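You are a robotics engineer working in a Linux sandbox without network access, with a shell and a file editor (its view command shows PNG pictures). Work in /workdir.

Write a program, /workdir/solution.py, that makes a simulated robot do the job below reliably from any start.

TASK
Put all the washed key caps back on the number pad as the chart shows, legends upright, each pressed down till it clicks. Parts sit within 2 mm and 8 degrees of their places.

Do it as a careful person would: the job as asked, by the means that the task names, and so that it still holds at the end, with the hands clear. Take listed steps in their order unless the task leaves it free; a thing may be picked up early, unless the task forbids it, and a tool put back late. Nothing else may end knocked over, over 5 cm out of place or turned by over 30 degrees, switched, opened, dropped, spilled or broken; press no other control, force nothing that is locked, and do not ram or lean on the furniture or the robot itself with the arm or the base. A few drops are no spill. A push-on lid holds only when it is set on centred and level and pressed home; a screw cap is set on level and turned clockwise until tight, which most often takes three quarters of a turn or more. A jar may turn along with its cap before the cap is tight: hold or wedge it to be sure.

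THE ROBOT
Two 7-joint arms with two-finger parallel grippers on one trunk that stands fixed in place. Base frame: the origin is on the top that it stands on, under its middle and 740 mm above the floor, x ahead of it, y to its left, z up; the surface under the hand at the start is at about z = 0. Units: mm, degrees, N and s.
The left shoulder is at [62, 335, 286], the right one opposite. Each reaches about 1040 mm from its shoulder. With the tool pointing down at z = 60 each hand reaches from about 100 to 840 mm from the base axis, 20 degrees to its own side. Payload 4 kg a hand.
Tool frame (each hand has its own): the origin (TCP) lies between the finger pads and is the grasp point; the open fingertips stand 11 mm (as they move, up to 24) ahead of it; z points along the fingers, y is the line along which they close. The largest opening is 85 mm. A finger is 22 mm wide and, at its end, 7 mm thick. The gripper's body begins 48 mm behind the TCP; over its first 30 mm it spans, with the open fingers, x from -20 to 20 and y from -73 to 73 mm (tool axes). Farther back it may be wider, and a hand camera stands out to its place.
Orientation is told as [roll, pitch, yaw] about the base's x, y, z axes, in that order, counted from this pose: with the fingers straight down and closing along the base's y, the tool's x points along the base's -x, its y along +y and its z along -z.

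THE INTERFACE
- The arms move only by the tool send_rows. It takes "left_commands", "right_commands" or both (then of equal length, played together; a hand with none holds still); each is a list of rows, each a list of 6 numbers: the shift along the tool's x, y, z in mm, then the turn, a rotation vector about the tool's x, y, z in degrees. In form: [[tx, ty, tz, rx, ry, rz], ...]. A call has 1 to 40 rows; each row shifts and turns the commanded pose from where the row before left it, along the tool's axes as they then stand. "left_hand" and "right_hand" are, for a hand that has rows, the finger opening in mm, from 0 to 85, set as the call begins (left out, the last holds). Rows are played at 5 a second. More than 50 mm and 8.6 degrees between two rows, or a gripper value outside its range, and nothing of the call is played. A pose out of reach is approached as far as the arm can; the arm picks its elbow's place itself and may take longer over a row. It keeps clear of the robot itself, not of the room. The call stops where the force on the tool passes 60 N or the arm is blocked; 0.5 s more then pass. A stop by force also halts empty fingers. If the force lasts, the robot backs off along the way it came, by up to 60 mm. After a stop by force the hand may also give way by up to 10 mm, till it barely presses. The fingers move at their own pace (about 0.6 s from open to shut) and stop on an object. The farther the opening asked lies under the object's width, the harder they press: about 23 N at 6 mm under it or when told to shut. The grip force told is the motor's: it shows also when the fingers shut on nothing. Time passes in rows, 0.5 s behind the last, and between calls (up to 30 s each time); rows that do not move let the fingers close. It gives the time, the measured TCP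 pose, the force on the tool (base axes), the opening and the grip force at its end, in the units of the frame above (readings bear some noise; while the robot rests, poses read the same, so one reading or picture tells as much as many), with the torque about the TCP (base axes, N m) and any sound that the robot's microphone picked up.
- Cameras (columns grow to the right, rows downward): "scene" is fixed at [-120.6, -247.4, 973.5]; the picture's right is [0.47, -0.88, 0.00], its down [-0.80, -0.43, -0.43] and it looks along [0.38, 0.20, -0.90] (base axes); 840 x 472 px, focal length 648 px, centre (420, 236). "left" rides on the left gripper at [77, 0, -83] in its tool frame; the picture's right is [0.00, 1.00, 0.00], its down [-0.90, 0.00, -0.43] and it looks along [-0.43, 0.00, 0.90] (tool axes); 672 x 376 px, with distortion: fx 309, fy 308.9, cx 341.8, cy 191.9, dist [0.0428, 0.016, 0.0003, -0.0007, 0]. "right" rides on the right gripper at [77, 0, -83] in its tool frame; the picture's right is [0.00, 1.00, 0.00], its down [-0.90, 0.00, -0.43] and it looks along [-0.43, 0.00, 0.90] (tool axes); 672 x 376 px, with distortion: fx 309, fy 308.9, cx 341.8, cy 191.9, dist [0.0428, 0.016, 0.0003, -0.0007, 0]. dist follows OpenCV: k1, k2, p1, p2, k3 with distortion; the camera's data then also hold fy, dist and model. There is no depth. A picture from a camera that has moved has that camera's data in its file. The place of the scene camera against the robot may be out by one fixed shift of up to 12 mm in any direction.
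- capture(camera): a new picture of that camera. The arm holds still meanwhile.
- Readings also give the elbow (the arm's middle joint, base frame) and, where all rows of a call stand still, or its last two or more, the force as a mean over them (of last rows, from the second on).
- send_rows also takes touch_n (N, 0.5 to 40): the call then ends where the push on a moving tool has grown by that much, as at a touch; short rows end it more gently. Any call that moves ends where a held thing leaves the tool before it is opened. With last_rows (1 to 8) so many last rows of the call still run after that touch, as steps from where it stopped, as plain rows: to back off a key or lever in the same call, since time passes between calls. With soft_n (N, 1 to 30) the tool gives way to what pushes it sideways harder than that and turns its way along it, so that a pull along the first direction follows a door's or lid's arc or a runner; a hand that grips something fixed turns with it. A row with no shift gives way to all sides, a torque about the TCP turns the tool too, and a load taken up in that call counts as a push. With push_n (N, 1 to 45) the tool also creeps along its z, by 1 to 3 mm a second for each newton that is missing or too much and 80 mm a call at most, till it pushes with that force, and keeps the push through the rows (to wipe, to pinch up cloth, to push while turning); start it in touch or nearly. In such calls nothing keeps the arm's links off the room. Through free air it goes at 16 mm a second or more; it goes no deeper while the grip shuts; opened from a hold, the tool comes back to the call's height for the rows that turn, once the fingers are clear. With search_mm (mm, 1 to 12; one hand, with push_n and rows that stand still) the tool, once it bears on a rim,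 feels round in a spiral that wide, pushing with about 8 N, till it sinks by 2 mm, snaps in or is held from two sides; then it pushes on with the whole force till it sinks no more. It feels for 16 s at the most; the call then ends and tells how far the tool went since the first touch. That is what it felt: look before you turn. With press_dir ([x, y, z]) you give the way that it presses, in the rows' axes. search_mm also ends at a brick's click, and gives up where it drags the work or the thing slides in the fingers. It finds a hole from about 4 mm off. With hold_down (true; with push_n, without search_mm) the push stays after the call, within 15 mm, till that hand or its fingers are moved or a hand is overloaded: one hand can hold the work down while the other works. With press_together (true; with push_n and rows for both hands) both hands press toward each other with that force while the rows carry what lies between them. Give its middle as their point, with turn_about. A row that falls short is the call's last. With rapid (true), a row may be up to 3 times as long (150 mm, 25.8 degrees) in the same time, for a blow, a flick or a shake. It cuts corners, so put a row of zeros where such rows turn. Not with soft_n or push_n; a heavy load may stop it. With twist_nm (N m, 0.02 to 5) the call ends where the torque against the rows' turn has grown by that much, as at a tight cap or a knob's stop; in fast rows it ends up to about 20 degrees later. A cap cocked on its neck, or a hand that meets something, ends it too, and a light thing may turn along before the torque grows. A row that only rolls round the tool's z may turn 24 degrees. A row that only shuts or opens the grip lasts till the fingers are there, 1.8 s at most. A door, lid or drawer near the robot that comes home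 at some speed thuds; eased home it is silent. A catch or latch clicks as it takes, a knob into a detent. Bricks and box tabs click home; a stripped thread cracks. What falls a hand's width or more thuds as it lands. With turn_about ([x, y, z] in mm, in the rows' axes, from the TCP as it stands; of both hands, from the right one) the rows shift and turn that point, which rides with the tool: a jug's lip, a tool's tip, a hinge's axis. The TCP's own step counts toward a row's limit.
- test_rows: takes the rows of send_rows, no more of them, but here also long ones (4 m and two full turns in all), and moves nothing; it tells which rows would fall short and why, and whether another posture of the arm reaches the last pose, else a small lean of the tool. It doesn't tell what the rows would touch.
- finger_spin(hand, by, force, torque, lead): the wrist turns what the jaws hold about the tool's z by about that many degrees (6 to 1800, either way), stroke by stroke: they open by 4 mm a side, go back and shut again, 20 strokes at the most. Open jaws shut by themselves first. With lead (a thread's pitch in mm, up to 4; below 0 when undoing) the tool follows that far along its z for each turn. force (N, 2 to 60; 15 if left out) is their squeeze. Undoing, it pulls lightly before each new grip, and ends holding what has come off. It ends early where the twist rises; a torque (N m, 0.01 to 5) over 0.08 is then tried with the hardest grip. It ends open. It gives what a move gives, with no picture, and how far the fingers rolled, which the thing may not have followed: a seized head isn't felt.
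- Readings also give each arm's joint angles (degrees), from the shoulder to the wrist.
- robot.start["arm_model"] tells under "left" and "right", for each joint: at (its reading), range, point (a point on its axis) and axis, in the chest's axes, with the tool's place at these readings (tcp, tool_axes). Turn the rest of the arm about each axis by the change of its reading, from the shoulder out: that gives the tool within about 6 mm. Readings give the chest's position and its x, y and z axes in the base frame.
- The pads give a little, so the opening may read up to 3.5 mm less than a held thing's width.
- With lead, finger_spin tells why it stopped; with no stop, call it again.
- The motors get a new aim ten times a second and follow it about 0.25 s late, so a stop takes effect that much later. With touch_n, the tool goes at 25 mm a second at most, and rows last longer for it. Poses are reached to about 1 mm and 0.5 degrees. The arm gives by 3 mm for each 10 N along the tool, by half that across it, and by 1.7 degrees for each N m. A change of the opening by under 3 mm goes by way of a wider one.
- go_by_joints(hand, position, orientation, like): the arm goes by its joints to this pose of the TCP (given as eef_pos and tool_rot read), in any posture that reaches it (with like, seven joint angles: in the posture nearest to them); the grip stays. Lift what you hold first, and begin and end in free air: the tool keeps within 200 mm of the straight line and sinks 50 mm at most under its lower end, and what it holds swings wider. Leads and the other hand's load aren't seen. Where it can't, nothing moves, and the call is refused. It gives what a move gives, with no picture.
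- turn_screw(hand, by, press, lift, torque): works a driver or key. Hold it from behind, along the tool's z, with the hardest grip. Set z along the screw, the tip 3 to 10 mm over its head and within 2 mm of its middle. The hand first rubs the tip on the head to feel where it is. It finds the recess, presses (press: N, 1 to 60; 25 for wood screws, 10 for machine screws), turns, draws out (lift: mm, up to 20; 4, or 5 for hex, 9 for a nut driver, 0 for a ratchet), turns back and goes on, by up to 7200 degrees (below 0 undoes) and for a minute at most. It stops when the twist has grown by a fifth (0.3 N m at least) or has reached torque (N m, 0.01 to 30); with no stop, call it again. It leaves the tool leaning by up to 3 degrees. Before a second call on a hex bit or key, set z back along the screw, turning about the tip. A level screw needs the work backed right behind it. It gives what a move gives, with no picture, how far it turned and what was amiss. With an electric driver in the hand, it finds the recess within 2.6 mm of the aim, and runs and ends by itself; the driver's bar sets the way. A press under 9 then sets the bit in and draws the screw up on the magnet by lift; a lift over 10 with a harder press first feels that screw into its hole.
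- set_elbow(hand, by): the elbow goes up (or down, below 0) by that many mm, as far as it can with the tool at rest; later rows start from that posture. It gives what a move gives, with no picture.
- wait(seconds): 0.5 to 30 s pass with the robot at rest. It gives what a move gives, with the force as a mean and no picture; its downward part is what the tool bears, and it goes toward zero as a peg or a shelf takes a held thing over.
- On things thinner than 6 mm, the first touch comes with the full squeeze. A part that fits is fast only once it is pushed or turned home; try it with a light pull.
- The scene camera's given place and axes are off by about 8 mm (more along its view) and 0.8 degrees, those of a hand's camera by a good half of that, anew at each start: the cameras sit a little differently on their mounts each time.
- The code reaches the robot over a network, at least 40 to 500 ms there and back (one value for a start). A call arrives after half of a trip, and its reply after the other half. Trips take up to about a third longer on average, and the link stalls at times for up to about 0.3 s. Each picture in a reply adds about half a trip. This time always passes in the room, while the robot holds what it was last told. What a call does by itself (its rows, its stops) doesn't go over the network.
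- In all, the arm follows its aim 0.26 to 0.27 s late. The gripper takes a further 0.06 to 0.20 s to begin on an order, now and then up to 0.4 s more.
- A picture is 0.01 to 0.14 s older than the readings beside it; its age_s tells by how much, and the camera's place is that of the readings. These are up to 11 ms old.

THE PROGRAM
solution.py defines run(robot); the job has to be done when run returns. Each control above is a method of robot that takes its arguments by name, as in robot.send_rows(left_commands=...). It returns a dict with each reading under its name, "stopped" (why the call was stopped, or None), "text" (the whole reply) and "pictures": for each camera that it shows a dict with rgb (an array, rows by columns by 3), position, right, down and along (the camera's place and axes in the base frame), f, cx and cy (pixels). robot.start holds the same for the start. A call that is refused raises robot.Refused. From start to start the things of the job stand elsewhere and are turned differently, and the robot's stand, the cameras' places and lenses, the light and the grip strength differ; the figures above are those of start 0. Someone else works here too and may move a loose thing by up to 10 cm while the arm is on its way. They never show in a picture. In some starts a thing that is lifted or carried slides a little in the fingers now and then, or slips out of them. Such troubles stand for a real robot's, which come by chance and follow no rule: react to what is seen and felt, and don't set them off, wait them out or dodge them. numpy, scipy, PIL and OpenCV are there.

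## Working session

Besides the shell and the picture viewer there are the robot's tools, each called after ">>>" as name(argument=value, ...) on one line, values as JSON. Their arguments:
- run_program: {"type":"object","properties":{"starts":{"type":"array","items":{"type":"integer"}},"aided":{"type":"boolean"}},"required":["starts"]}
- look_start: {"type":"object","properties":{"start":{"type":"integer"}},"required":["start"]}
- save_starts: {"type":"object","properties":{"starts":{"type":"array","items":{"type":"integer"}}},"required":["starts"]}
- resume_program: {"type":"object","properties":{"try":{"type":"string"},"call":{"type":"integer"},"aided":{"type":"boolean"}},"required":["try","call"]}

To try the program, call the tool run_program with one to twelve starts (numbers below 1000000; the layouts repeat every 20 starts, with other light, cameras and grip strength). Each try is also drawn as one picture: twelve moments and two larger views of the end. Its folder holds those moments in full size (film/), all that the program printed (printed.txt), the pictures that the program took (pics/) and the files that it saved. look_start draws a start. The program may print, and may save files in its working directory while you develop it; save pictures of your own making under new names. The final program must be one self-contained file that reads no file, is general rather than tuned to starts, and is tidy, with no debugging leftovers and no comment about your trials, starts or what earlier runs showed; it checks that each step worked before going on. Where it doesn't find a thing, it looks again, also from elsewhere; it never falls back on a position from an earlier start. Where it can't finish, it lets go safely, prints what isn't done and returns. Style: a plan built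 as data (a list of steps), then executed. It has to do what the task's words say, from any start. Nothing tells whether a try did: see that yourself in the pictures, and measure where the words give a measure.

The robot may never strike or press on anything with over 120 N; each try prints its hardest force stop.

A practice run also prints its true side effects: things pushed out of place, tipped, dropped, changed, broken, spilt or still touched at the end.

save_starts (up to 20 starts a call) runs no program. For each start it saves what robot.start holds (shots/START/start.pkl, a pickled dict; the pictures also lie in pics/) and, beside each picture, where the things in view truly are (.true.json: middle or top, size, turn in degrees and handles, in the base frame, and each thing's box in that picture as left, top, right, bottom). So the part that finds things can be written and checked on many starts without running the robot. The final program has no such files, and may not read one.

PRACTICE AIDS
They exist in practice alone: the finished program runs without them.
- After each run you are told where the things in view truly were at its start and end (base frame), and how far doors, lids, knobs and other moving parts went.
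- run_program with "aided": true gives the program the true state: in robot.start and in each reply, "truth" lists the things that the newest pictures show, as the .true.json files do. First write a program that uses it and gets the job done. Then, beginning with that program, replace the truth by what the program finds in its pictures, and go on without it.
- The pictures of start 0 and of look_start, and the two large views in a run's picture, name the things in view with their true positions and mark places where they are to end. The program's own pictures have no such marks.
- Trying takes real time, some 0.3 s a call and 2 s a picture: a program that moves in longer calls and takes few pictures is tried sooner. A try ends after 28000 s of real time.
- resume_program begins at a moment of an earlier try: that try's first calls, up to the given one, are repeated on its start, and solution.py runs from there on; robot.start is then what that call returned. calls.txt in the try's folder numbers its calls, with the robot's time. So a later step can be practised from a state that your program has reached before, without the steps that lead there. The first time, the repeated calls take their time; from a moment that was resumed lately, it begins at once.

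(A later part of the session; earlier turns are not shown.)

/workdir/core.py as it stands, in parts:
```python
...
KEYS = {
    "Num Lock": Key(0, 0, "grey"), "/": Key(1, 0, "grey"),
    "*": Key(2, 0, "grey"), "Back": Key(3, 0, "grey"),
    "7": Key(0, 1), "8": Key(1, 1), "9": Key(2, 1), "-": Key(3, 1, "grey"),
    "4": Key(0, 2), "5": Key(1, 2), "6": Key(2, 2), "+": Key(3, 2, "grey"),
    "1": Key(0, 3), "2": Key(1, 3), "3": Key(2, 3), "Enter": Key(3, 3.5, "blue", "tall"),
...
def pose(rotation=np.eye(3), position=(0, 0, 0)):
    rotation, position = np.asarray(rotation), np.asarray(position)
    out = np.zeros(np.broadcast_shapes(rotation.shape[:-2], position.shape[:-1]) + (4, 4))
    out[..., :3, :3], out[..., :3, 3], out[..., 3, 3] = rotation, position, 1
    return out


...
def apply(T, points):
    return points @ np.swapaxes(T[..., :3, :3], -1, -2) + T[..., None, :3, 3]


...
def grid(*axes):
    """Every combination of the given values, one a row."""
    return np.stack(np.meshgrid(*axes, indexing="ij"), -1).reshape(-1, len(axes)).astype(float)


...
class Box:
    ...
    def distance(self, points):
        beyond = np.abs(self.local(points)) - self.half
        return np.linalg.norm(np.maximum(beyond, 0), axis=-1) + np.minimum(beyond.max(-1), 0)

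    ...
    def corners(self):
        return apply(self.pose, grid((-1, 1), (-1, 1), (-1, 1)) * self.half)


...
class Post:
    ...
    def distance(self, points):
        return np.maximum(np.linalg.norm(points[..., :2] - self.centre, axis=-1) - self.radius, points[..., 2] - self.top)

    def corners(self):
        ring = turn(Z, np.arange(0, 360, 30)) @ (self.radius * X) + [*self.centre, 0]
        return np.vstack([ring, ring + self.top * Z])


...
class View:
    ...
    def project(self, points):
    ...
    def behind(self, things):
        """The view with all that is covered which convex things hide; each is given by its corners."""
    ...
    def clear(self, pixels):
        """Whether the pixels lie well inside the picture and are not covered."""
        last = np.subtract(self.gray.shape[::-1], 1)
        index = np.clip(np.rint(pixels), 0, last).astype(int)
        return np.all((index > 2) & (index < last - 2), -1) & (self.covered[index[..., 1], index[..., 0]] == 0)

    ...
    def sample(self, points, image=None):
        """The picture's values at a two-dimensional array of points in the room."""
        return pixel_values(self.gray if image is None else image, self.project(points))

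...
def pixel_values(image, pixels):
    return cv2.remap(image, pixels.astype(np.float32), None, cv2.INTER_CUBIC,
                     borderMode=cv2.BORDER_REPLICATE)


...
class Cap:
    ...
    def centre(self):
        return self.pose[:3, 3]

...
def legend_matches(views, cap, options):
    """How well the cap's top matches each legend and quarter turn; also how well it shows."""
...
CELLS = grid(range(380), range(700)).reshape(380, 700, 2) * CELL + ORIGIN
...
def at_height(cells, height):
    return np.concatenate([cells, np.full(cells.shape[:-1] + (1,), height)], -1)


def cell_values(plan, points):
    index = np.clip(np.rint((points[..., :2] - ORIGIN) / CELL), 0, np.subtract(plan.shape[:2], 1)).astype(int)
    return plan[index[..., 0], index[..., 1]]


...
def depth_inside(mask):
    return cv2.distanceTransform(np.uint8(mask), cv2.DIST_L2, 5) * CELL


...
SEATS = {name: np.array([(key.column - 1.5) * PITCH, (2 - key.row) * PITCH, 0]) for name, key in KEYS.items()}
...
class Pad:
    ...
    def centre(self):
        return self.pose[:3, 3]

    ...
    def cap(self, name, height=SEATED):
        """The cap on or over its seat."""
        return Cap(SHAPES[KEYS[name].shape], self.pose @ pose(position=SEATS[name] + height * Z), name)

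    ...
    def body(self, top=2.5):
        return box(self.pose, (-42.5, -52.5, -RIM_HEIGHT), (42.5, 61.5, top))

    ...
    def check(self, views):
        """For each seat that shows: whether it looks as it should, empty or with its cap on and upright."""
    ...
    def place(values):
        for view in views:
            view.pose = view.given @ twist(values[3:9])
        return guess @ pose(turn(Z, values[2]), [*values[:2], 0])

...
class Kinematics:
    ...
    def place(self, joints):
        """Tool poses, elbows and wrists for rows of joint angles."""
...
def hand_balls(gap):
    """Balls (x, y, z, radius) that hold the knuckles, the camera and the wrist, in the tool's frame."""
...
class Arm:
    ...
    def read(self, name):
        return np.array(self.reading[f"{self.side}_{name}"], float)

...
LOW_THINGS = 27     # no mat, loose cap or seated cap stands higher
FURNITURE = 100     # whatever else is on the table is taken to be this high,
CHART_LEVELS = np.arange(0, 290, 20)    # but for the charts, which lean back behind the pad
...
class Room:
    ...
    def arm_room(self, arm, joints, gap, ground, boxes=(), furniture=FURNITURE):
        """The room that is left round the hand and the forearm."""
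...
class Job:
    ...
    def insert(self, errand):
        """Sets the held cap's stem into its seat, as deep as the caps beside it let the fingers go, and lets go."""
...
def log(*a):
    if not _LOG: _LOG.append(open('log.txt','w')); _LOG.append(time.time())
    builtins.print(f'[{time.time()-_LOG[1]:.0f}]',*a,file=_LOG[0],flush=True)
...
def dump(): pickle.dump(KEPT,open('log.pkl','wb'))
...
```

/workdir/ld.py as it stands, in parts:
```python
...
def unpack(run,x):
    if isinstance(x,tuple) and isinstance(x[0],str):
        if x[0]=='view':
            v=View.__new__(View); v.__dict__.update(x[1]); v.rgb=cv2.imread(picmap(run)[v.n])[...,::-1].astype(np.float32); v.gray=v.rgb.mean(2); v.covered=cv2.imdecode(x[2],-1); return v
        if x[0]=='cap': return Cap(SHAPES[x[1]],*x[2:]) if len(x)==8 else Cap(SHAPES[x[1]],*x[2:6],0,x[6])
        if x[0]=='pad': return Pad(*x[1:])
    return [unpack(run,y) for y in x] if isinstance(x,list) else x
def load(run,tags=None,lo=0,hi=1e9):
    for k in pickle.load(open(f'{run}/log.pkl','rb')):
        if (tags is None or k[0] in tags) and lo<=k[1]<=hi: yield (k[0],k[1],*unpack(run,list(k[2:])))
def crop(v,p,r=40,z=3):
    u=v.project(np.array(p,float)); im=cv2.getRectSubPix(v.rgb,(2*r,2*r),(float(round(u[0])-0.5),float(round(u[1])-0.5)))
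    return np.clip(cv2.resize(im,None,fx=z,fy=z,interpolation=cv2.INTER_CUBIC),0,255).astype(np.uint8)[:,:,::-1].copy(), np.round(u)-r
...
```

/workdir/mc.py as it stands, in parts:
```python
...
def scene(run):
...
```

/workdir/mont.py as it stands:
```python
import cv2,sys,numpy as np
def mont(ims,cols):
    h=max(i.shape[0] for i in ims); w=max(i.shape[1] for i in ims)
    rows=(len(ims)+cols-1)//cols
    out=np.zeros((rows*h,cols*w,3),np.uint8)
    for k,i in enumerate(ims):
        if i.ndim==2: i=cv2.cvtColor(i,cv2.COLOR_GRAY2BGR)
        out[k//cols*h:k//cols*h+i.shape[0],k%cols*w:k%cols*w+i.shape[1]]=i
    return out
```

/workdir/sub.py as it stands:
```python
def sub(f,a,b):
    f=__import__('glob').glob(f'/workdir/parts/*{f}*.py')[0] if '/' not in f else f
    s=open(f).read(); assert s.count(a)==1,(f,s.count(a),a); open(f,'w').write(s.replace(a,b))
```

View /workdir/v/a.png

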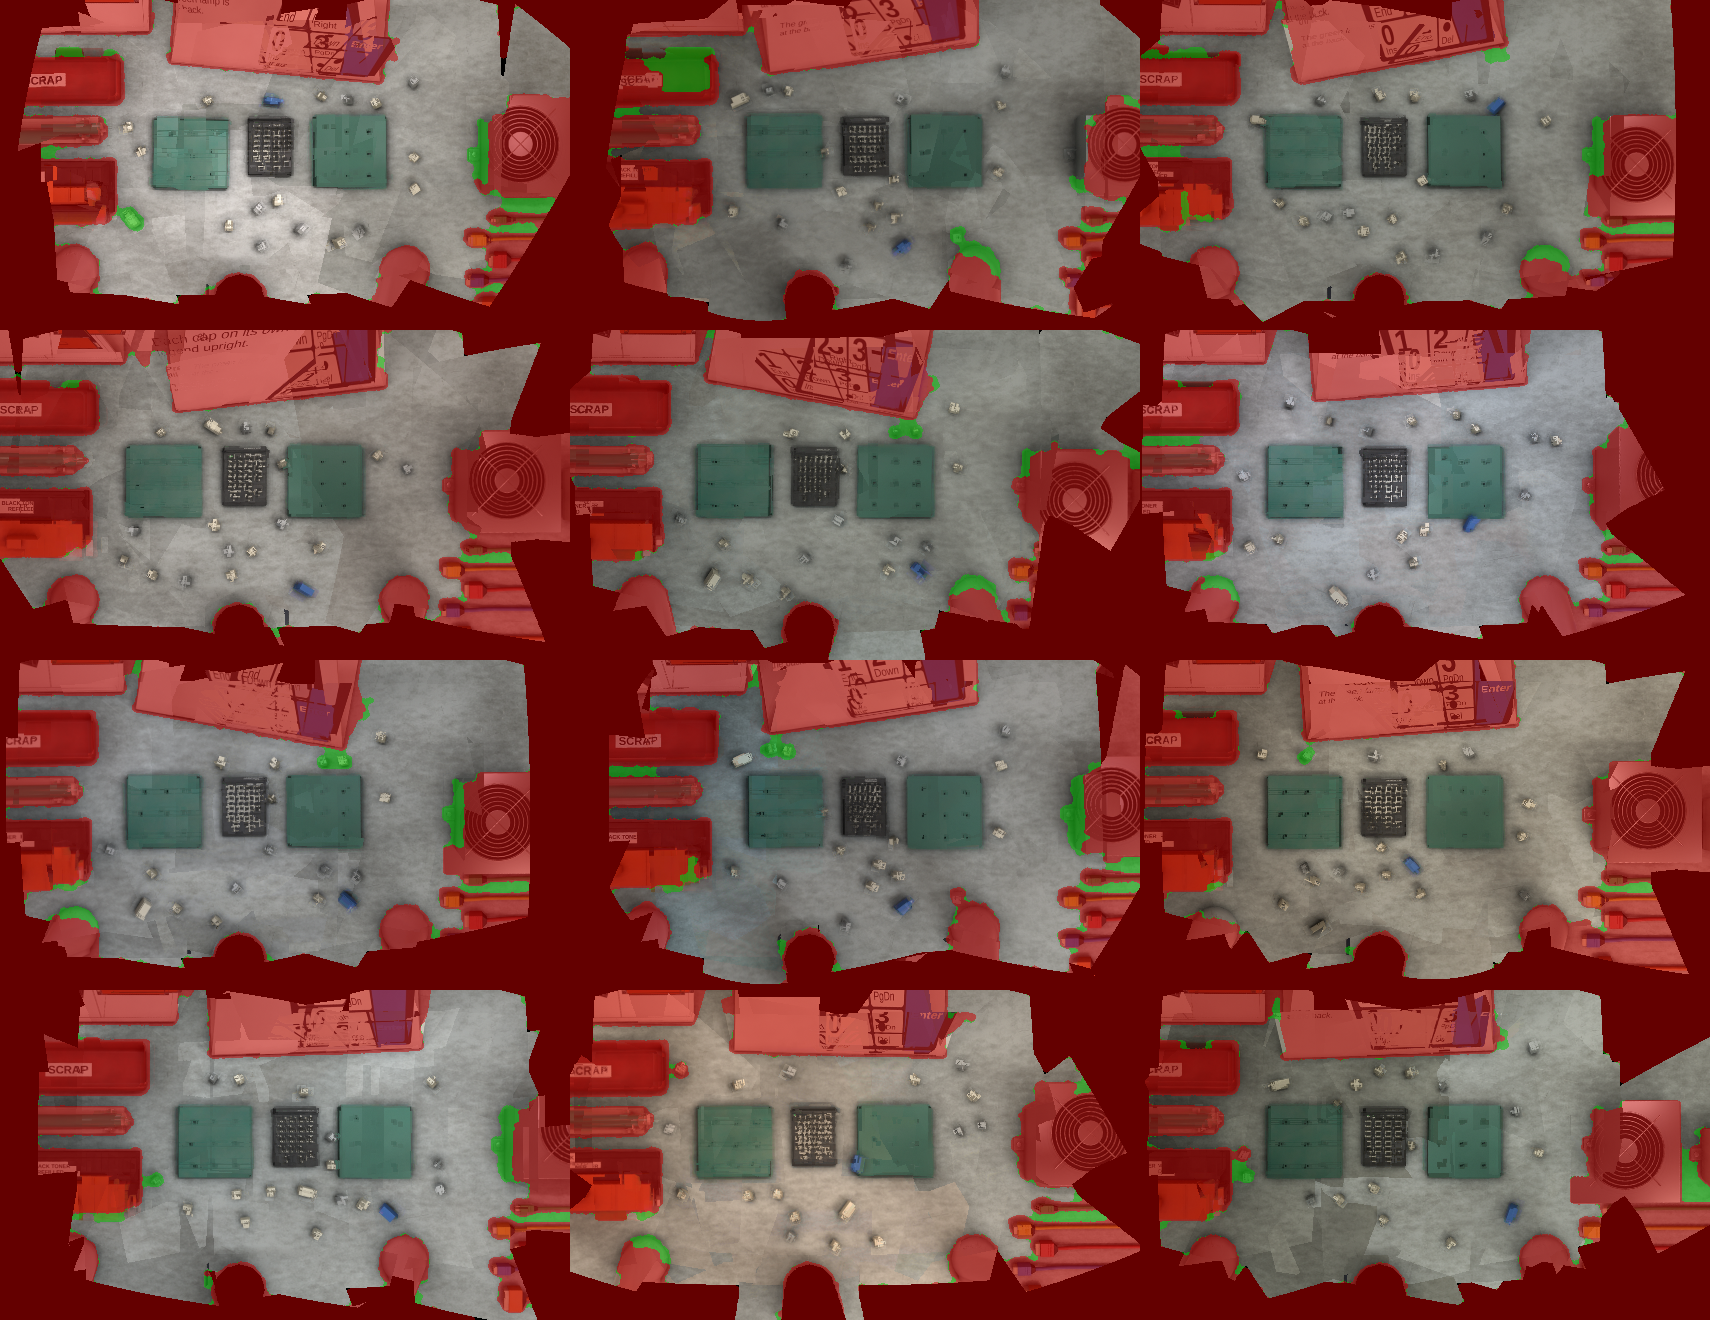

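```bash
cd /workdir; cat > e8.py <<'E'
from sub import sub
sub('70_room','''LOOK_HEIGHT = 50 ''','''BERTH = 28          # the map may miss this much of a thing that is as grey as the table
LOOK_HEIGHT = 50 ''')
sub('70_room','''for level in CHART_LEVELS)])
''','''for level in CHART_LEVELS)])
        own = np.any([thing.distance(at_height(CELLS, 0)) < 25 for thing in self.stand], 0)
        self.berth = np.maximum(depth_inside(floor | own | (chart > 0)) - BERTH, 0)
''')
sub('70_room','''        ends = apply(arm.kinematics.place(joints)[0], ends)
        return np.min([self.arm_room(arm, joints, gap, LOW_THINGS) - 4, self.distance(ends).min(1) - 6,
                       ends[..., 2].min(1) - LOW_THINGS - (8 if arm.load else 18)], 0)
''','''        balls = np.vstack([np.insert(ends, 3, 6, 1), hand_balls(gap)])
        points = apply(arm.kinematics.place(joints)[0], balls[:, :3])
        berth = np.hypot(cell_values(self.berth, points), np.maximum(points[..., 2] - FURNITURE, 0)) - balls[:, 3]
        ends = points[:, :len(ends)]
        return np.min([self.arm_room(arm, joints, gap, LOW_THINGS) - 4, self.distance(ends).min(1) - 6, berth.min(1),
                       ends[..., 2].min(1) - LOW_THINGS - (8 if arm.load else 18)], 0)
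''')
sub('80_job','(150, 60, 1)), 40)','(150, 60, 1)), 55)')
E
python3 e8.py; awk -F'[][]' '($2>316 && $2<432)' runs/019_start5/log.txt | grep -vE '  #[0-9]+ (go_b|send . [0-9]+  t)' | cut -c1-190 | head -70
```

```text
[317] PRINT dropping 4 [ 287.06 -136.55   45.8 ]
[318]   #186 send l 3 hand=30 t=469.3 1.0s [ 286.6 -136.6   75.2] [  0.   -0.2 179.7] F [ 0.1 -0.1  0. ] gap 29.9   
[318] PRINT Trouble in the step insert: dropped on purpose.
[318] STEP check_pad #186
[319]   #188 send l 3 hand=85 t=472.1 0.9s [ 291.  -113.3   84.5] [   0.    -0.2 -179.9] F [ 0.4 -0.3 -0.1] gap 85.3   
[320]  track True [ 0.2  0.2  0.  -0.   0.   0. ] 16/18 ['8', 'Enter'] 0.1s
[324]  track True [-0.1 -0.1 -0.   0.  -0.  -0. ] 17/18 ['Enter'] 0.1s
[324] PRINT The seat of Enter doesn't look right.
[324] STEP examine #191 (array([ 271., -138.,   23.]), None)
[335]  identify 3 4 square [ 285.5 -137.3   21.9] tilt 0.0 m 0.92 sh 0.85 st 0.25 sc 28.6 3.0s
[340]  grip left straight lean 0 hold [ 0.   0.  28.7] open 25.0 hover 50 cost -7.7 neighbours ['1', '*'] 0.5s
[340] STEP pick #197 (array([ 286., -137.,   22.]), '4')
[342]   #198 send l 3 hand=25 t=501.2 2.7s [ 287.7 -139.3   75.2] [  0.  -15.1 -89.8] F [0.6 0.3 1.1] gap 24.3   
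[346]   seen 4 square [ 285.6 -137.2   21.9] tilt 0.1 m 0.96 sh 0.92 st 0.00 sc 30.1
[346]  again [ 0.1  0.1  0.  -0.   0.1 -0.4]
[347]   #201 send l 16 ch_n=3 t=510.3 1.7s [ 285. -137.   51.] [  0.1  -0.2 178. ] F [ 0.2  0.  -0.2] gap 24.9   
[347]  lower -0.1 miss [-0.63  0.23]
[348]   #202 send l 3 hand=0 t=512.0 1.1s [ 285.2 -137.1   51.4] [  0.2  -0.1 178. ] F [-0.7 -0.2  0. ] gap 16.1   
[349] STEP insert #203 (array([ 286., -137.,   22.]), '4')
[352]   seen 4 square [300.6 -81.4  48. ] tilt 1.5 m 0.95 sh 0.83 st 0.25 sc 20.5
[352]  inhand [ 0.7  0.5 -0.  -0.   1.7  0.4] held [ 1.2  0.5 29. ] 0.8s
[352]  track True [ 0.  0.  0. -0.  0.  0.] 13/14 ['8'] 0.1s
[354]   keys send_rows ['stopped', 'text', 'clock', "left joints allow a turn about the tool's z of", 'chest position', 'chest axes', 'stopped in row 6 (left hand)', 'pictures']
[354]   #206 send l 13 ch_n=3 t=517.4 2.1s [298.9 -80.9  62.2] [   0.1   -0.2 -179.8] F [-0.4 -0.6  1.9] gap 15.7 TOUCH  
[354]  lower 11.66 miss [0.36 0.09]
[356]   seen 4 square [299.4 -80.8  47.9] tilt 2.4 m 0.95 sh 0.84 st 0.25 sc 20.6
[356]  inhand [-0.3 -0.5 -0.1 -0.2  0.8  0.1] held [ 0.9 -0.  28.9] 0.6s
[356]  track True [-0.3  0.3  0.  -0.  -0.   0.1] 13/14 ['8'] 0.1s
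[358]   #209 send l 13 ch_n=3 t=521.1 1.9s [298.8 -81.5  62.3] [   0.1   -0.2 -179.8] F [ 0.9 -0.4  0.8] gap 15.7 TOUCH  
[358]  lower 11.74 miss [ 0.36 -0.31]
[360]   seen 4 square [300.3 -81.9  47.6] tilt 2.6 m 0.95 sh 0.87 st 0.25 sc 21.3
[360]  inhand [ 0.4  0.4 -0.   0.   0.2  0.2] held [ 1.3  0.4 28.9] 0.6s
[360]  track True [ 0.4 -0.1 -0.1  0.   0.  -0. ] 13/14 ['8'] 0.1s
[362]   #212 send l 13 ch_n=3 t=524.7 1.6s [299.9 -80.7  62.5] [   0.1   -0.2 -179.8] F [0.4 0.2 1.5] gap 15.7 TOUCH  
[362]  lower 12.04 miss [0.24 0.18]
[364]   seen 4 square [300.8 -80.8  47.4] tilt 2.6 m 0.95 sh 0.82 st 0.25 sc 20.1
[364]  inhand [ 0.  -0.  -0.  -0.1 -0.1  0.1] held [ 1.3  0.3 28.8] 0.8s
[364]  track True [-0.1 -0.   0.  -0.  -0.  -0. ] 13/14 ['8'] 0.1s
[366]   #215 send l 13 ch_n=3 t=528.5 2.4s [297.2 -81.8  62.3] [   0.1   -0.2 -179.8] F [ 0.  -0.2  1.8] gap 15.7 TOUCH  
[366]  lower 11.83 miss [-0.11 -0.84]
[370]   seen 4 square [298.6 -82.4  47.3] tilt 2.6 m 0.95 sh 0.88 st 0.25 sc 22.9
[370]  inhand [ 0.   0.4 -0.1  0.1  0.1  0.1] held [ 1.3  0.7 28.8] 0.6s
[370]  track True [-0.1 -0.   0.1 -0.   0.  -0. ] 13/14 ['8'] 0.1s
[371]   #218 send l 13 ch_n=3 t=532.1 1.5s [299.1 -82.3  62.3] [   0.1   -0.2 -179.3] F [ 0.4 -0.1  1.6] gap 15.7 TOUCH  
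[371]  lower 11.73 miss [ 0.72 -0.61]
[374]   seen 4 square [300.5 -82.9  46. ] tilt 2.7 m 0.95 sh 0.80 st 0.25 sc 19.6
[374]  inhand [-0.1 -0.4 -0.1 -0.1 -0.  -0.1] held [ 1.2  0.4 28.7] 0.7s
[374]  track True [ 0.1 -0.2 -0.1  0.  -0.   0. ] 12/13 ['8'] 0.1s
[376]   #221 send l 13 ch_n=3 t=535.9 1.7s [299.  -80.9  62.4] [   0.1   -0.2 -179.3] F [-0.1 -0.4  2.5] gap 15.7 TOUCH  
[376]  lower 11.92 miss [ 0.38 -0.9 ]
[378]   seen 4 square [300.3 -79.7  46.4] tilt 2.5 m 0.95 sh 0.84 st 0.25 sc 20.6
[378]  inhand [ 0.1  0.  -0.1 -0.  -0.2  0. ] held [ 1.3  0.4 28.6] 0.5s
[378] PRINT Trouble in the step insert: the stem doesn't go into its seat.
[378] STEP lay #223 (array([ 286., -137.,   22.]), '4')
[382]   keys send_rows ['stopped', 'text', 'clock', "left joints allow a turn about the tool's z of", 'chest position', 'chest axes', 'stopped in row 20 (left hand)', 'pictures']
[382]   #225 send l 22 ch_n=2.5 t=544.0 2.7s [272.4  29.9  51.7] [  -0.6   -2.5 -179.3] F [-0.6  0.4  1.2] gap 15.7 TOUCH  
[382]  lower 4.53 miss [ 0.41 -0.34]
[383]   #226 send l 3 hand=25 t=545.5 1.0s [273.2  30.3  51.7] [  -0.4   -2.7 -179.4] F [-0.9 -0.7  0.1] gap 24.8   
[383] STEP examine #227 (array([272.,  30.,  23.]), '4')
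[385]   #229 send l 3 hand=85 t=549.9 0.7s [257.5  26.2  70.4] [ -0.1   0.  179.9] F [-0.4  0.1 -0.8] gap 85.4   
[391]  identify 2 4 square [270.7  29.5  22. ] tilt 0.0 m 0.92 sh 0.90 st 0.00 sc 30.8 2.2s
[392]  grip left straight lean 0 hold [ 0.   0.  28.7] open 25.0 hover 50 cost -7.6 neighbours [] 0.4s
[392] STEP pick #232 (array([271.,  29.,  22.]), '4')
[394]   #233 send l 3 hand=25 t=561.6 1.7s [276.8  44.7  70.4] [ 0.  -0.2 60.1] F [-0.1 -0.1 -0.2] gap 25.6   
[397]   seen 4 square [270.7  29.4  22. ] tilt 0.1 m 0.95 sh 0.93 st 0.00 sc 30.4
[397]  again [ 0.  -0.1  0.   0.1 -0.  -0.2]
[399]   #236 send l 16 ch_n=3 t=569.5 1.9s [270.1  29.4  50.4] [ 0.  -0.1 90.9] F [-0.4 -0.1  0. ] gap 25.6   
[399]  lower -0.8 miss [-0.57  0.  ]
[400]   #237 send l 3 hand=0 t=571.2 1.0s [270.1  29.6  51.4] [-0.1 -0.1 90.9] F [ 0.3 -0.9  1.4] gap 15.9   
[401] STEP insert #238 (array([271.,  29.,  22.]), '4')
```

```bash
cd /workdir; cat > t29.py <<'E'
from ld import *
ims=[]
for a in sys.argv[1:]:
    run,n=a.split(':'); run=glob.glob('runs/'+run)[0]; n=int(n)
    K=list(load(run,['track'],n,n+12))[:2]
    for _,m,views,pad,ok in K:
        v=views[0]; im,o=crop(v,pad.centre,130,1.6); c=pad.check([v])
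        for name in KEYS:
            p=(v.project(pad.cap(name,0).centre)-o)*1.6
            if name in c and not c[name]: cv2.circle(im,tuple(p.astype(int).tolist()),4,(0,0,255),2)
        cv2.putText(im,f'{run[-6:]} {m}',(2,14),0,0.5,(0,255,255),1); ims.append(im)
cv2.imwrite('v/a.png',mont(ims,4))
E
grep -E "STEP check_pad|doesn't go" runs/019_start5/log.txt runs/019_start6/log.txt| cut -c1-90 | uniq -f4 | head -60; python3 t29.py 019_start5:160 019_start5:186
```

```text
runs/019_start5/log.txt:[283] STEP check_pad #164
runs/019_start5/log.txt:[378] PRINT Trouble in the step insert: the stem doesn't go into i
runs/019_start5/log.txt:[623] STEP check_pad #386
runs/019_start5/log.txt:[1831] PRINT Trouble in the step insert: the stem doesn't go into 
runs/019_start5/log.txt:[3378] STEP check_pad #1958
runs/019_start6/log.txt:[1455] PRINT Trouble in the step insert: the stem doesn't go into 
runs/019_start6/log.txt:[1758] STEP check_pad #985
```

View /workdir/v/a.png

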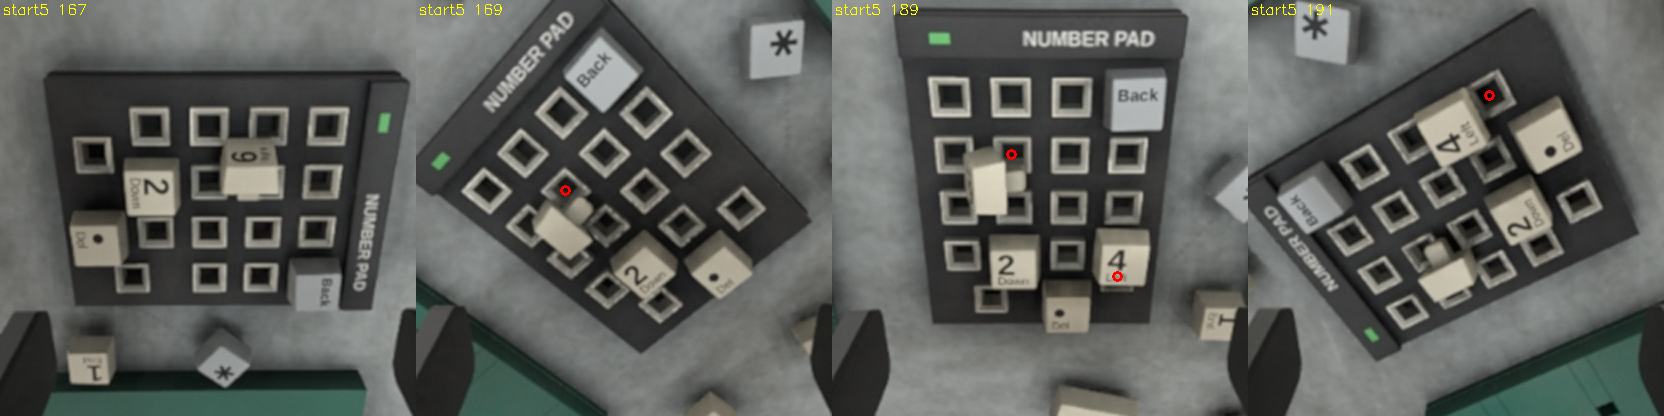

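```bash
cd /workdir; for r in 2 5 6 9; do echo == $r; python3 - $r <<'E'
import sys,re
L=open(f'runs/019_start{sys.argv[1]}/log.txt').read().split('\n')
last=[]
for l in L:
    if 'STEP' in l or 'grip ' in l or 'PRINT' in l: last=(last+[l[:110]])[-4:]
    m=re.search(r'track (\w+) \[(.*?)\]',l)
    if m:
        d=[float(x) for x in m[2].split()]
        if max(map(abs,d))>2.5 or m[1]=='False': print(l[:100]); 
        if max(map(abs,d))>6: print('     ','\n      '.join(last))
E
done 2>&1 | head -90; grep -E 'identify|grip |PRINT|lower' runs/019_start9/log.txt | grep -B4 'met something' | cut -c1-150 | head -90
```

```text
== 2
== 5
[576]  track True [ 0.3 -2.7 -0.   0.  -0.  -0. ] 12/14 ['8', '5'] 2.0s
[721]  track True [-3.1 -7.8 -0.1 -0.   0.  -2.3] 11/11 [] 1.9s
      [688] STEP examine #420 (array([ 273., -250.,   21.]), '6')
      [697]  grip left straight lean 53 hold [ 0.   0.  28.7] open 25.0 hover 50 cost -3.8 neighbours [] 0.2s
      [697] STEP pick #425 (array([ 273., -252.,   21.]), '6')
      [705] STEP insert #432 (array([ 273., -252.,   21.]), '6')
[1509]  track True [-4.  -1.2  0.1 -0.   0.  -0.4] 18/18 [] 2.2s
[1912]  track True [ 3.1 -0.2  0.1 -0.   0.  -0.8] 12/13 ['7'] 2.0s
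[2241]  track True [-2.7 -0.4 -0.1  0.   0.   0.3] 14/15 ['7'] 2.4s
== 6
== 9
[422]  identify 2 None wide [225.6   5.9  18.3] tilt 96.8 m 0.00 sh 0.14 st 0.06 sc -8.9 1.7s
[431]  identify 2 6 square [434.3   2.8   9. ] tilt 0.0 m 0.95 sh 0.79 st 0.23 sc 30.1 1.1s
[437]  grip right SLANT lean 22 hold [-13.3   0.   20.4] open 25.0 hover 50 cost 1.9 neighbours [] 5.2s
[444]  lower 7.02 miss [ 1.07 -0.35]
[444] PRINT Trouble in the step pick: the fingers met something on their way down.
[454]  identify 2 6 square [434.4   3.1   9. ] tilt 0.0 m 0.96 sh 0.78 st 0.24 sc 29.9 1.8s
[463]  grip right SLANT lean 30 hold [-8.1  0.  21. ] open 25.0 hover 105 cost 2.0 neighbours [] 7.4s
[475]  lower 2.0 miss [-0.88  0.26]
[475] PRINT Trouble in the step pick: the fingers met something on their way down.
[486]  identify 2 6 square [434.3   2.9   9. ] tilt 0.0 m 0.96 sh 0.78 st 0.24 sc 29.9 1.7s
[493]  grip right SLANT lean 60 hold [-13.    0.   20.1] open 25.0 hover 75 cost 6.7 neighbours [] 6.6s
[506]  lower 2.39 miss [ 0.56 -0.21]
[506] PRINT Trouble in the step pick: the fingers met something on their way down.
--
[1680] PRINT 2 is on.
[1699]  identify 4 None square [279.5  52.7   9. ] tilt 180.0 m 0.00 sh 0.64 st 0.50 sc 16.9 3.4s
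[1702]  grip left SLANT lean 38 hold [ 14.7   0.  -19.2] open 25.0 hover 50 cost 17.7 neighbours [] 3.3s
[1710]  lower 13.38 miss [ 0.04 -0.66]
[1710] PRINT Trouble in the step pick: the fingers met something on their way down.
[1728]  identify 4 None square [279.4  52.6   9. ] tilt 180.0 m 0.00 sh 0.62 st 0.55 sc 14.2 4.5s
[1733]  grip left SLANT lean 60 hold [ 17.   -0.  -16.1] open 25.0 hover 50 cost 18.6 neighbours [] 3.7s
[1742]  lower 12.12 miss [0.09 0.01]
[1742] PRINT Trouble in the step pick: the fingers met something on their way down.
[1757]  identify 4 None square [279.2  52.6   9. ] tilt 180.0 m 0.00 sh 0.73 st 0.62 sc 18.1 2.8s
[1761]  grip left SLANT lean 37 hold [ 14.7   0.  -19.2] open 25.0 hover 50 cost 17.7 neighbours [] 3.7s
[1768]  lower 14.16 miss [-0.27 -1.19]
[1768] PRINT Trouble in the step pick: the fingers met something on their way down.
[1785]  identify 4 None square [279.4  52.6   9. ] tilt 180.0 m 0.00 sh 0.64 st 0.55 sc 15.8 3.5s
[1789]  grip left SLANT lean 60 hold [ 17.   -0.  -16.1] open 25.0 hover 50 cost 18.4 neighbours [] 3.2s
[1797]  lower 11.84 miss [-0.84 -0.55]
[1797] PRINT Trouble in the step pick: the fingers met something on their way down.
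[1814]  identify 4 None square [279.4  52.5   9. ] tilt 180.0 m 0.00 sh 0.71 st 0.59 sc 17.3 2.7s
[1819]  grip left SLANT lean 38 hold [ -0.  -14.7 -19.2] open 25.0 hover 50 cost 17.9 neighbours [] 5.0s
[1827]  lower 13.69 miss [-0.75 -0.24]
[1827] PRINT Trouble in the step pick: the fingers met something on their way down.
--
[2315]  identify 4 None square [ 479.8 -186.5    8.8] tilt 96.8 m 0.46 sh 0.29 st 0.08 sc -1.4 4.9s
[2339]  identify 4 None square [279.7  53.7   9. ] tilt 180.0 m 0.00 sh 0.64 st 0.53 sc 16.1 3.3s
[2343]  grip right SLANT lean 38 hold [ 14.7   0.  -19.2] open 25.0 hover 50 cost 16.3 neighbours [] 3.5s
[2349]  lower 12.77 miss [ 0.46 -1.  ]
[2349] PRINT Trouble in the step pick: the fingers met something on their way down.
--
[2527]  identify 2 None square [180.8 286.    8.6] tilt 100.6 m 0.00 sh 0.21 st 0.21 sc -4.2 0.8s
[2542]  identify 4 None square [299.1  55.3   8.8] tilt 96.8 m 0.35 sh 0.60 st 0.57 sc 11.1 2.7s
[2545]  grip left SLANT lean 14 hold [-24.    0.    3.2] open 25.0 hover 50 cost 6.5 neighbours [] 3.0s
[2551]  lower 10.91 miss [-0.19  0.7 ]
[2551] PRINT Trouble in the step pick: the fingers met something on their way down.
[2564]  identify 4 None square [299.1  55.6   8.8] tilt 96.8 m 0.35 sh 0.62 st 0.57 sc 9.9 2.8s
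[2567]  grip left SLANT lean 14 hold [-24.    0.    3.2] open 25.0 hover 50 cost 6.5 neighbours [] 3.1s
[2576]  lower 10.69 miss [-0.58 -0.18]
[2576] PRINT Trouble in the step pick: the fingers met something on their way down.
[2589]  identify 4 None square [299.3  55.4   8.8] tilt 96.8 m 0.49 sh 0.65 st 0.62 sc 12.8 3.0s
[2594]  grip left SLANT lean 16 hold [-24.4   0.   -5.3] open 25.0 hover 50 cost 9.2 neighbours [] 5.1s
[2603]  lower 6.02 miss [-0.11 -0.56]
[2603] PRINT Trouble in the step pick: the fingers met something on their way down.
[2616]  identify 4 None square [299.   55.7   8.8] tilt 96.8 m 0.51 sh 0.64 st 0.56 sc 13.8 2.8s
[2621]  grip left SLANT lean 16 hold [-20.4   0.   -5.3] open 25.0 hover 50 cost 9.6 neighbours [] 4.3s
[2630]  lower 9.51 miss [0.04 0.43]
[2630] PRINT Trouble in the step pick: the fingers met something on their way down.
[2644]  identify 4 None square [299.4  55.3   8.8] tilt 96.8 m 0.46 sh 0.64 st 0.53 sc 14.5 2.5s
[2647]  grip left SLANT lean 44 hold [-25.2   0.   10.7] open 25.0 hover 50 cost 11.0 neighbours [] 3.6s
[2655]  lower 7.14 miss [0.06 0.65]
[2655] PRINT Trouble in the step pick: the fingers met something on their way down.
--
[3040]  identify 4 None square [270.5 306.6   9. ] tilt 180.0 m 0.00 sh 0.34 st 0.14 sc 1.9 3.8s
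[3053]  identify 4 None square [299.2  55.4   8.8] tilt 96.8 m 0.47 sh 0.65 st 0.58 sc 11.7 2.6s
[3057]  grip left SLANT lean 44 hold [-25.2   0.   10.7] open 25.0 hover 50 cost 10.9 neighbours [] 4.4s
[3066]  lower 7.78 miss [-0.67  0.76]
[3066] PRINT Trouble in the step pick: the fingers met something on their way down.
```

```bash
cd /workdir; cat > t30.py <<'E'
from ld import *
from mc import scene
ims=[]
for a in sys.argv[1:]:
    run,x,y,k=a.split(':'); run=glob.glob('runs/'+run)[0]
    K=[q for q in load(run,['identify']) if np.linalg.norm(q[3].centre[:2]-[float(x),float(y)])<5]
    _,n,views,cap,place,pad=K[int(k)]; job=scene(run)
    for v in views[:3]:
        im,o=crop(v,cap.centre,90,2.4)
        for b in [*job.mats,pad.body(-2.5)]:
            c=b.corners(); top=c[[1,3,7,5]]
            pts=np.vstack([np.linspace(top[i],top[(i+1)%4],20) for i in range(4)])
            cv2.polylines(im,[np.int32((v.project(pts)-o)*2.4)],True,(0,255,255),1)
        ims.append(im)
    ims+=[np.zeros((2,2,3),np.uint8)]*(-len(ims)%3)
    print(n,[(m.pose[:2,3].round(1),m.half.round(1)) for m in job.mats])
cv2.imwrite('v/a.png',mont(ims,3))
E
python3 t30.py 019_start9:434:3:0 019_start9:279:52:0 019_start9:299:55:0; grep -E 'identify|grip |PRINT|lower|STEP pick' runs/019_start5/log.txt | awk -F'[][]' '$2>620 && $2<725'| cut -c1-150
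```

```text
256 [(array([ 296., -170.]), array([75. , 71. ,  6.5])), (array([296., 150.]), array([75. , 71. ,  6.5]))]
984 [(array([ 296., -170.]), array([75. , 71. ,  6.5])), (array([296., 150.]), array([75. , 71. ,  6.5]))]
1432 [(array([ 296., -170.]), array([75. , 71. ,  6.5])), (array([296., 150.]), array([75. , 71. ,  6.5]))]
[622] PRINT dropping 0 [ 294.01 -156.23   41.7 ]
[623] PRINT Trouble in the step insert: dropped on purpose.
[629] PRINT The seat of 5 doesn't look right.
[637]  identify 2 6 square [ 309.  -117.8   22.1] tilt 47.6 m 0.83 sh 0.60 st 0.36 sc 15.8 2.0s
[637]  grip left straight lean 48 hold [-3.   0.  28.7] open 22.0 hover 50 cost -1.6 neighbours [] 0.2s
[637] STEP pick #395 (array([ 309., -118.,   22.]), '6')
[646]  lower 0.04 miss [-0.24  0.57]
[648] PRINT Trouble in the step pick: the fingers didn't close on the cap.
[659]  identify 2 6 square [ 301.3 -123.6   21.8] tilt 57.7 m 0.97 sh 0.77 st 0.34 sc 26.5 2.1s
[670]  grip left SLANT lean 0 hold [-16.8  -2.9  12.4] open 29.56186184576127 hover 50 cost 16.8 neighbours [] 8.8s
[670] STEP pick #410 (array([ 301., -124.,   22.]), '6')
[680]  lower 0.47 miss [-0.26 -0.3 ]
[687]  lower 3.66 miss [ 0.57 -0.23]
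[697]  identify 2 6 square [ 272.9 -252.2   21.2] tilt 52.7 m 0.91 sh 0.83 st 0.39 sc 24.6 1.9s
[697]  grip left straight lean 53 hold [ 0.   0.  28.7] open 25.0 hover 50 cost -3.8 neighbours [] 0.2s
[697] STEP pick #425 (array([ 273., -252.,   21.]), '6')
[704]  lower -0.26 miss [ 0.03 -0.08]
[724]  lower 4.26 miss [0.42 0.51]
```

View /workdir/v/a.png

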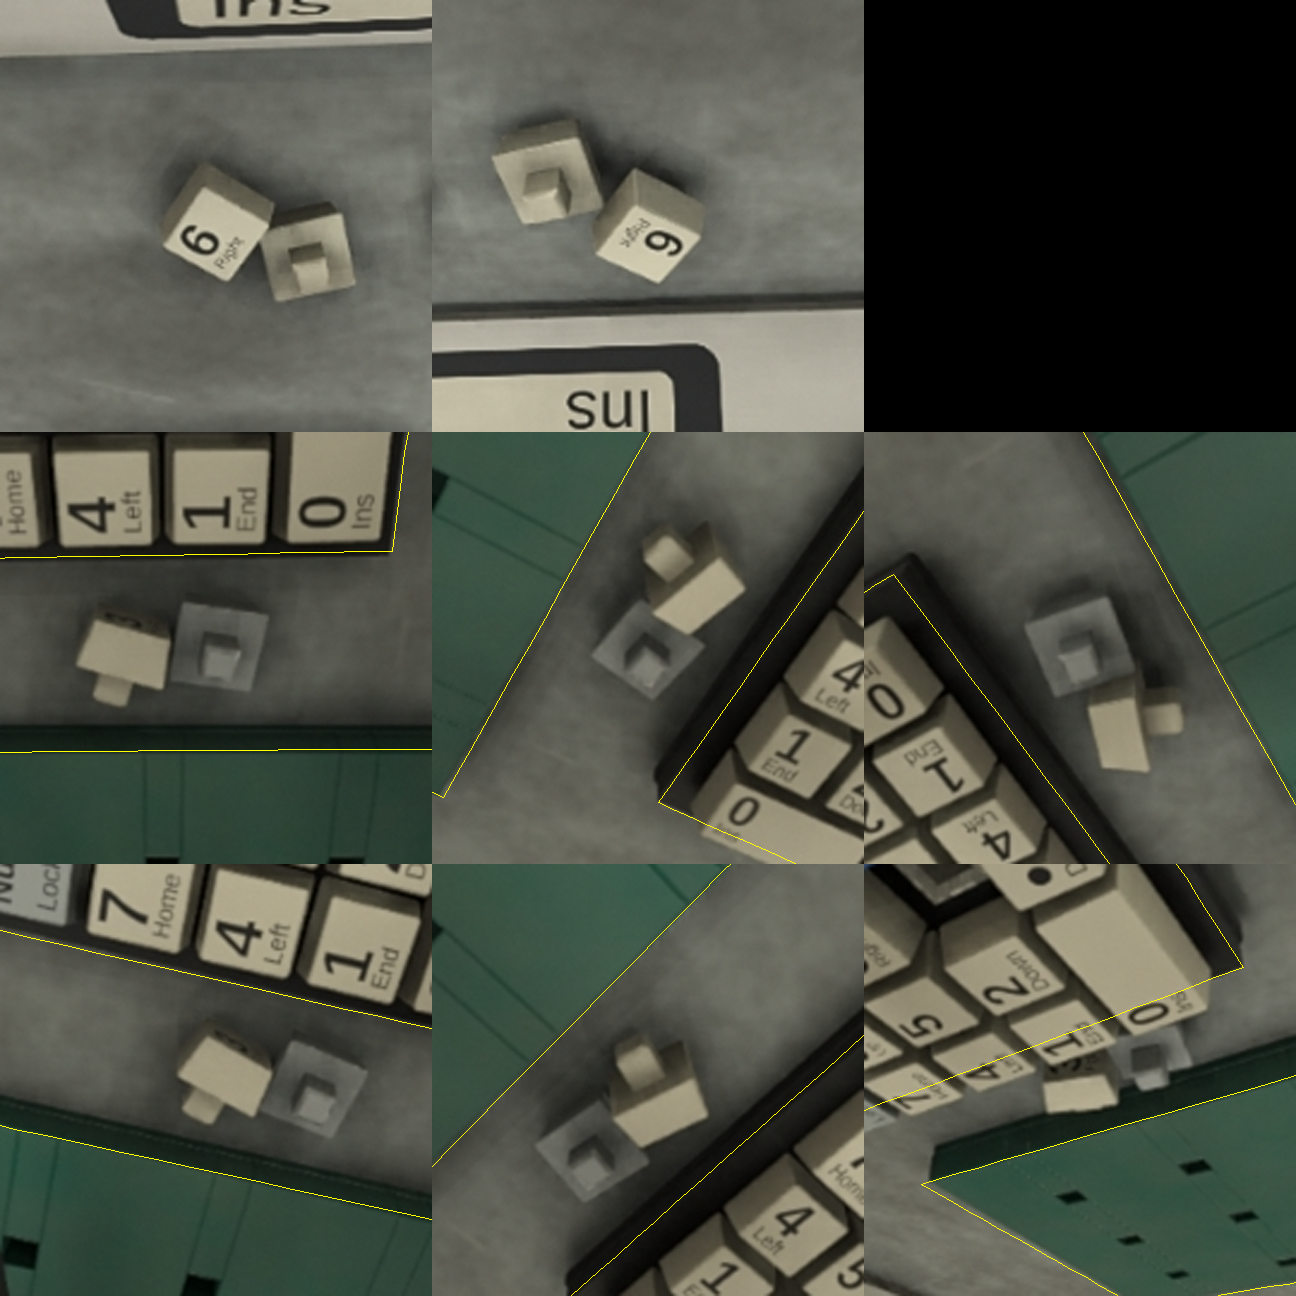

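```bash
cd /workdir; cat > t31.py <<'E'
from ld import *
import re
np.set_printoptions(suppress=True,precision=2,linewidth=200)
ring=np.array([(a,b,-2.5) for a in np.linspace(-9.5,9.5,9) for b in np.linspace(-9.5,9.5,9) if max(abs(a),abs(b))>9])
out=[]
for run in sorted(glob.glob('runs/01[789]_*')):
    steps=[int(m) for m in re.findall(r'STEP check_pad #(\d+)',open(run+'/log.txt').read())]
    T=[k for k in pickle.load(open(f'{run}/log.pkl','rb')) if k[0]=='track']
    for s in steps:
        row=[]
        for k in [k for k in T if k[1]>s][:2]:
            views,pad,ok=unpack(run,list(k[2:])); v=views[0]
            w=v.behind(pad.cap(n).corners(1.12) for n in pad.seated)
            light=v.rgb.max(2)
            area=apply(pad.pose,grid(np.arange(-38,38.),np.arange(-47,47.),(0,)))
            white=np.percentile(v.sample(area.reshape(76,94,3),light),95)
            d={}
            for n in pad.free:
                px=w.project(apply(pad.pose,SEATS[n]+ring)); c=w.clear(px)
                d[n]=('free',(pixel_values(light,px[None])[0]/white)[c])
            for n in pad.seated:
                m,sh=legend_matches([v],pad.cap(n),[(n,0)]); d[n]=('on',m[0],sh)
            row.append((k[1],d,pad.check([v])))
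        out.append((run,s,row))
pickle.dump(out,open('v/lanes.pkl','wb'))
for run,s,row in out:
    t=f'{run[-10:]} {s}: '
    for n,d,c in row:
        allv=np.concatenate([x[1] for x in d.values() if x[0]=='free']+[[]])
        t+=f' | med {np.median(allv) if len(allv) else 0:.2f} '+' '.join(f'{k}:{(x[1]>0.5).sum()}' for k,x in d.items() if x[0]=='free' and (x[1]>0.5).sum()>0)+' '+' '.join(f'{k}={x[1]:.2f}' for k,x in d.items() if x[0]=='on' and x[2]>0.15 and x[1]<0.85)+' '+str([k for k in c if not c[k]] or '')
    print(t)
E
python3 t31.py
```

```text
17_start43 113:  | med 0.28    | med 0.31   
17_start43 298:  | med 0.22   ['1'] | med 0.25   
17_start43 613:  | med 0.17    | med 0.17   
17_start43 726:  | med 0.00  Back=0.82  | med 0.00   
17_start44 553:  | med 0.00  Num Lock=0.84 Back=0.85 Enter=0.83  | med 0.00   
17_start47 200:  | med 0.21    | med 0.24   
17_start47 241:  | med 0.25    | med 0.24   
17_start47 494:  | med 0.22    | med 0.21   
17_start47 799:  | med 0.21    | med 0.17   
17_start47 1013:  | med 0.21    | med 0.17   
17_start47 1559:  | med 0.21    | med 0.17   
17_start47 2114:  | med 0.21    | med 0.18   
17_start53 233:  | med 0.24    | med 0.25   
17_start53 394:  | med 0.21    | med 0.21   
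17_start53 525:  | med 0.07    | med 0.07   
17_start53 591:  | med 0.07    | med 0.08   
17_start53 687:  | med 0.06    | med 0.07   
17_start53 870:  | med 0.10    | med 0.08   
17_start53 1054:  | med 0.00    | med 0.00   
17_start55 530:  | med 0.00    | med 0.00   
17_start56 512:  | med 0.00  Back=0.80 Num Lock=0.82 Enter=0.83  | med 0.00   
18_start15 493:  | med 0.19    | med 0.22   
18_start15 606:  | med 0.17  Back=0.78 Num Lock=0.82  | med 0.23  Back=0.79 Num Lock=0.81 
18_start15 805:  | med 0.07    | med 0.16  Back=0.81 
18_start15 993:  | med 0.00  Back=0.75 Enter=0.84  | med 0.00  Back=0.79 Num Lock=0.84 Enter=0.82 
018_start4 719:  | med 0.18    | med 0.21   
018_start4 842:  | med 0.00    | med 0.00  Num Lock=0.83 
019_start2 215:  | med 0.24    | med 0.24   
019_start2 255:  | med 0.23  Back=0.82  | med 0.26   
019_start2 279:  | med 0.23 -:7 +:13  ['-', '+'] | med 0.25 -:8 +:9 Back=0.83 ['+']
019_start2 336:  | med 0.24    | med 0.26   
019_start2 359:  | med 0.24    | med 0.25  Back=0.81 
019_start2 383:  | med 0.23 *:6 9:11 -:8  ['9'] | med 0.27 9:9 -:11 6:3 +:4  ['9']
019_start2 441:  | med 0.25 -:9 +:6  ['-'] | med 0.23 9:2 -:9 6:4 +:11  ['-']
019_start2 505:  | med 0.26 1:6 2=0.82 4=0.63 ['1'] | med 0.24 5:2 1:4 0:3 2=0.50 ['1', '2']
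019_start2 547:  | med 0.21 Num Lock:8 7:4  ['Num Lock'] | med 0.23 Num Lock:15 7:4 Back=0.84 
019_start2 721:  | med 0.18    | med 0.21   
019_start2 1094:  | med 0.22    | med 0.23   
019_start2 1173:  | med 0.00    | med 0.00   
019_start5 164:  | med 0.27 7:6 8:9 4:5 5:8   | med 0.26 7:9 8:9 4:9 5:9  ['8']
019_start5 186:  | med 0.26 7:7 8:10 4:8 5:11 Enter:14  ['8', 'Enter'] | med 0.27 7:12 8:7 4:5 6:4 +:8 3:7 Enter:8  ['Enter']
019_start5 386:  | med 0.25 7:9 8:10 4:10 5:11 +:3 3:5 Enter:14  ['5'] | med 0.30 7:8 8:15 9:2 4:2 5:8 +:10 Enter:7  ['5', 'Enter']
019_start5 467:  | med 0.26 8:1 4:11 5:14 +:1 1:4 Enter:12  ['5'] | med 0.28 7:6 8:5 4:7 5:6 +:6 3:5 Enter:11  ['5', 'Enter']
019_start5 596:  | med 0.30 /:6 7:5 8:12 9:1 +:10 Enter:7  ['8', 'Enter'] | med 0.25 7:8 8:9 4:6 5:8 +:4 Enter:16  ['8']
019_start5 764:  | med 0.25 *:1 9=0.02 ['-', '9'] | med 0.27 8:3 5:3 9=0.05 ['9']
019_start5 807:  | med 0.26 *:6 9:12 +:2 -=0.15 ['9', '-'] | med 0.26 8:8 9:13 +:5  ['9', '+']
019_start5 858:  | med 0.24    | med 0.27   
019_start5 884:  | med 0.23 7:10 8:9 4:8 5:7   | med 0.27 7:6 8:8 4:3 5:5  ['7']
019_start5 986:  | med 0.24 7:8 8:11 4:5 5:8   | med 0.22 7:10 8:8 4:9 5:7  ['8']
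019_start5 1958:  | med 0.27 7:8 8:12 4:6 5:10  ['7', '8'] | med 0.40 7:14 8:6 4:12 5:5  ['7', '8']
019_start5 2085:  | med 0.00    | med 0.00   
019_start6 177:  | med 0.25  Back=0.84  | med 0.26   
019_start6 200:  | med 0.24 +:8 Enter:7  ['+'] | med 0.22 6:1 +:8 3:9 Enter:11 Del:1  ['+']
019_start6 243:  | med 0.24 -:11 +:10  ['+'] | med 0.24 -:2 +:7  ['-', '+']
019_start6 289:  | med 0.23 Num Lock:13 /:1 7:1  ['Num Lock'] | med 0.25 Num Lock:7 /:1  ['Num Lock']
019_start6 375:  | med 0.21 6:3 +:8 3:8 Enter:8  ['+'] | med 0.23 6:2 +:11 3:1  ['+']
019_start6 396:  | med 0.24    | med 0.24   
019_start6 436:  | med 0.22 /:4 *:9 9:12 8=0.36 ['9', '8'] | med 0.23 9:14 6:7 +:1 8=0.23 -=0.62 ['9', '8']
019_start6 500:  | med 0.23 8:7 5:7  ['8'] | med 0.25 /:6 *:3 8:12 9:9  ['8']
019_start6 635:  | med 0.22 1:5 Back=0.79 Num Lock=0.82 Enter=0.80 ['7', '1'] | med 0.22 1:11  ['1']
019_start6 697:  | med 0.21 5:6 1:5 2:10 Back=0.80 Enter=0.80 ['5', '1'] | med 0.20 5:3 6:3 2:12 3:12  ['2']
019_start6 985:  | med 0.18 1:8 2:15  ['2'] | med 0.12 2:10 3:9  ['2']
019_start6 1224:  | med 0.17    | med 0.08   
019_start6 1301:  | med 0.13  Back=0.85 Enter=0.79  | med 0.21  Num Lock=0.84 Enter=0.81 
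019_start6 1435:  | med 0.13  Back=0.83 Enter=0.80  | med 0.09  Back=0.84 Enter=0.84 
019_start6 1549:  | med 0.00    | med 0.00   
019_start9 172:  | med 0.26    | med 0.27   
019_start9 197:  | med 0.25 +:7 Enter:9   | med 0.23 6:1 +:8 3:9 Enter:12 Del:2  
019_start9 220:  | med 0.24 6:7 +:11 3:6 Num Lock=0.84 ['+'] | med 0.25 +:8 Enter:9  ['+']
019_start9 321:  | med 0.25 /:3 *:1 8:13 9:11 5:3 6:3  ['8'] | med 0.24 7:5 8:10 5:10  ['8']
019_start9 395:  | med 0.23 7:10  ['7'] | med 0.25 7:9  ['7']
019_start9 473:  | med 0.23    | med 0.24   
019_start9 530:  | med 0.23  Num Lock=0.84  | med 0.24   
019_start9 553:  | med 0.24    | med 0.25   
019_start9 580:  | med 0.23 7:11 4=0.79 ['7'] | med 0.24 7:11  ['7']
019_start9 737:  | med 0.17    | med 0.17   
019_start9 1328:  | med 0.10    | med 0.14   
019_start9 1695:  | med 0.06    | med 0.10   
019_start9 1893:  | med 0.00    | med 0.00   
```

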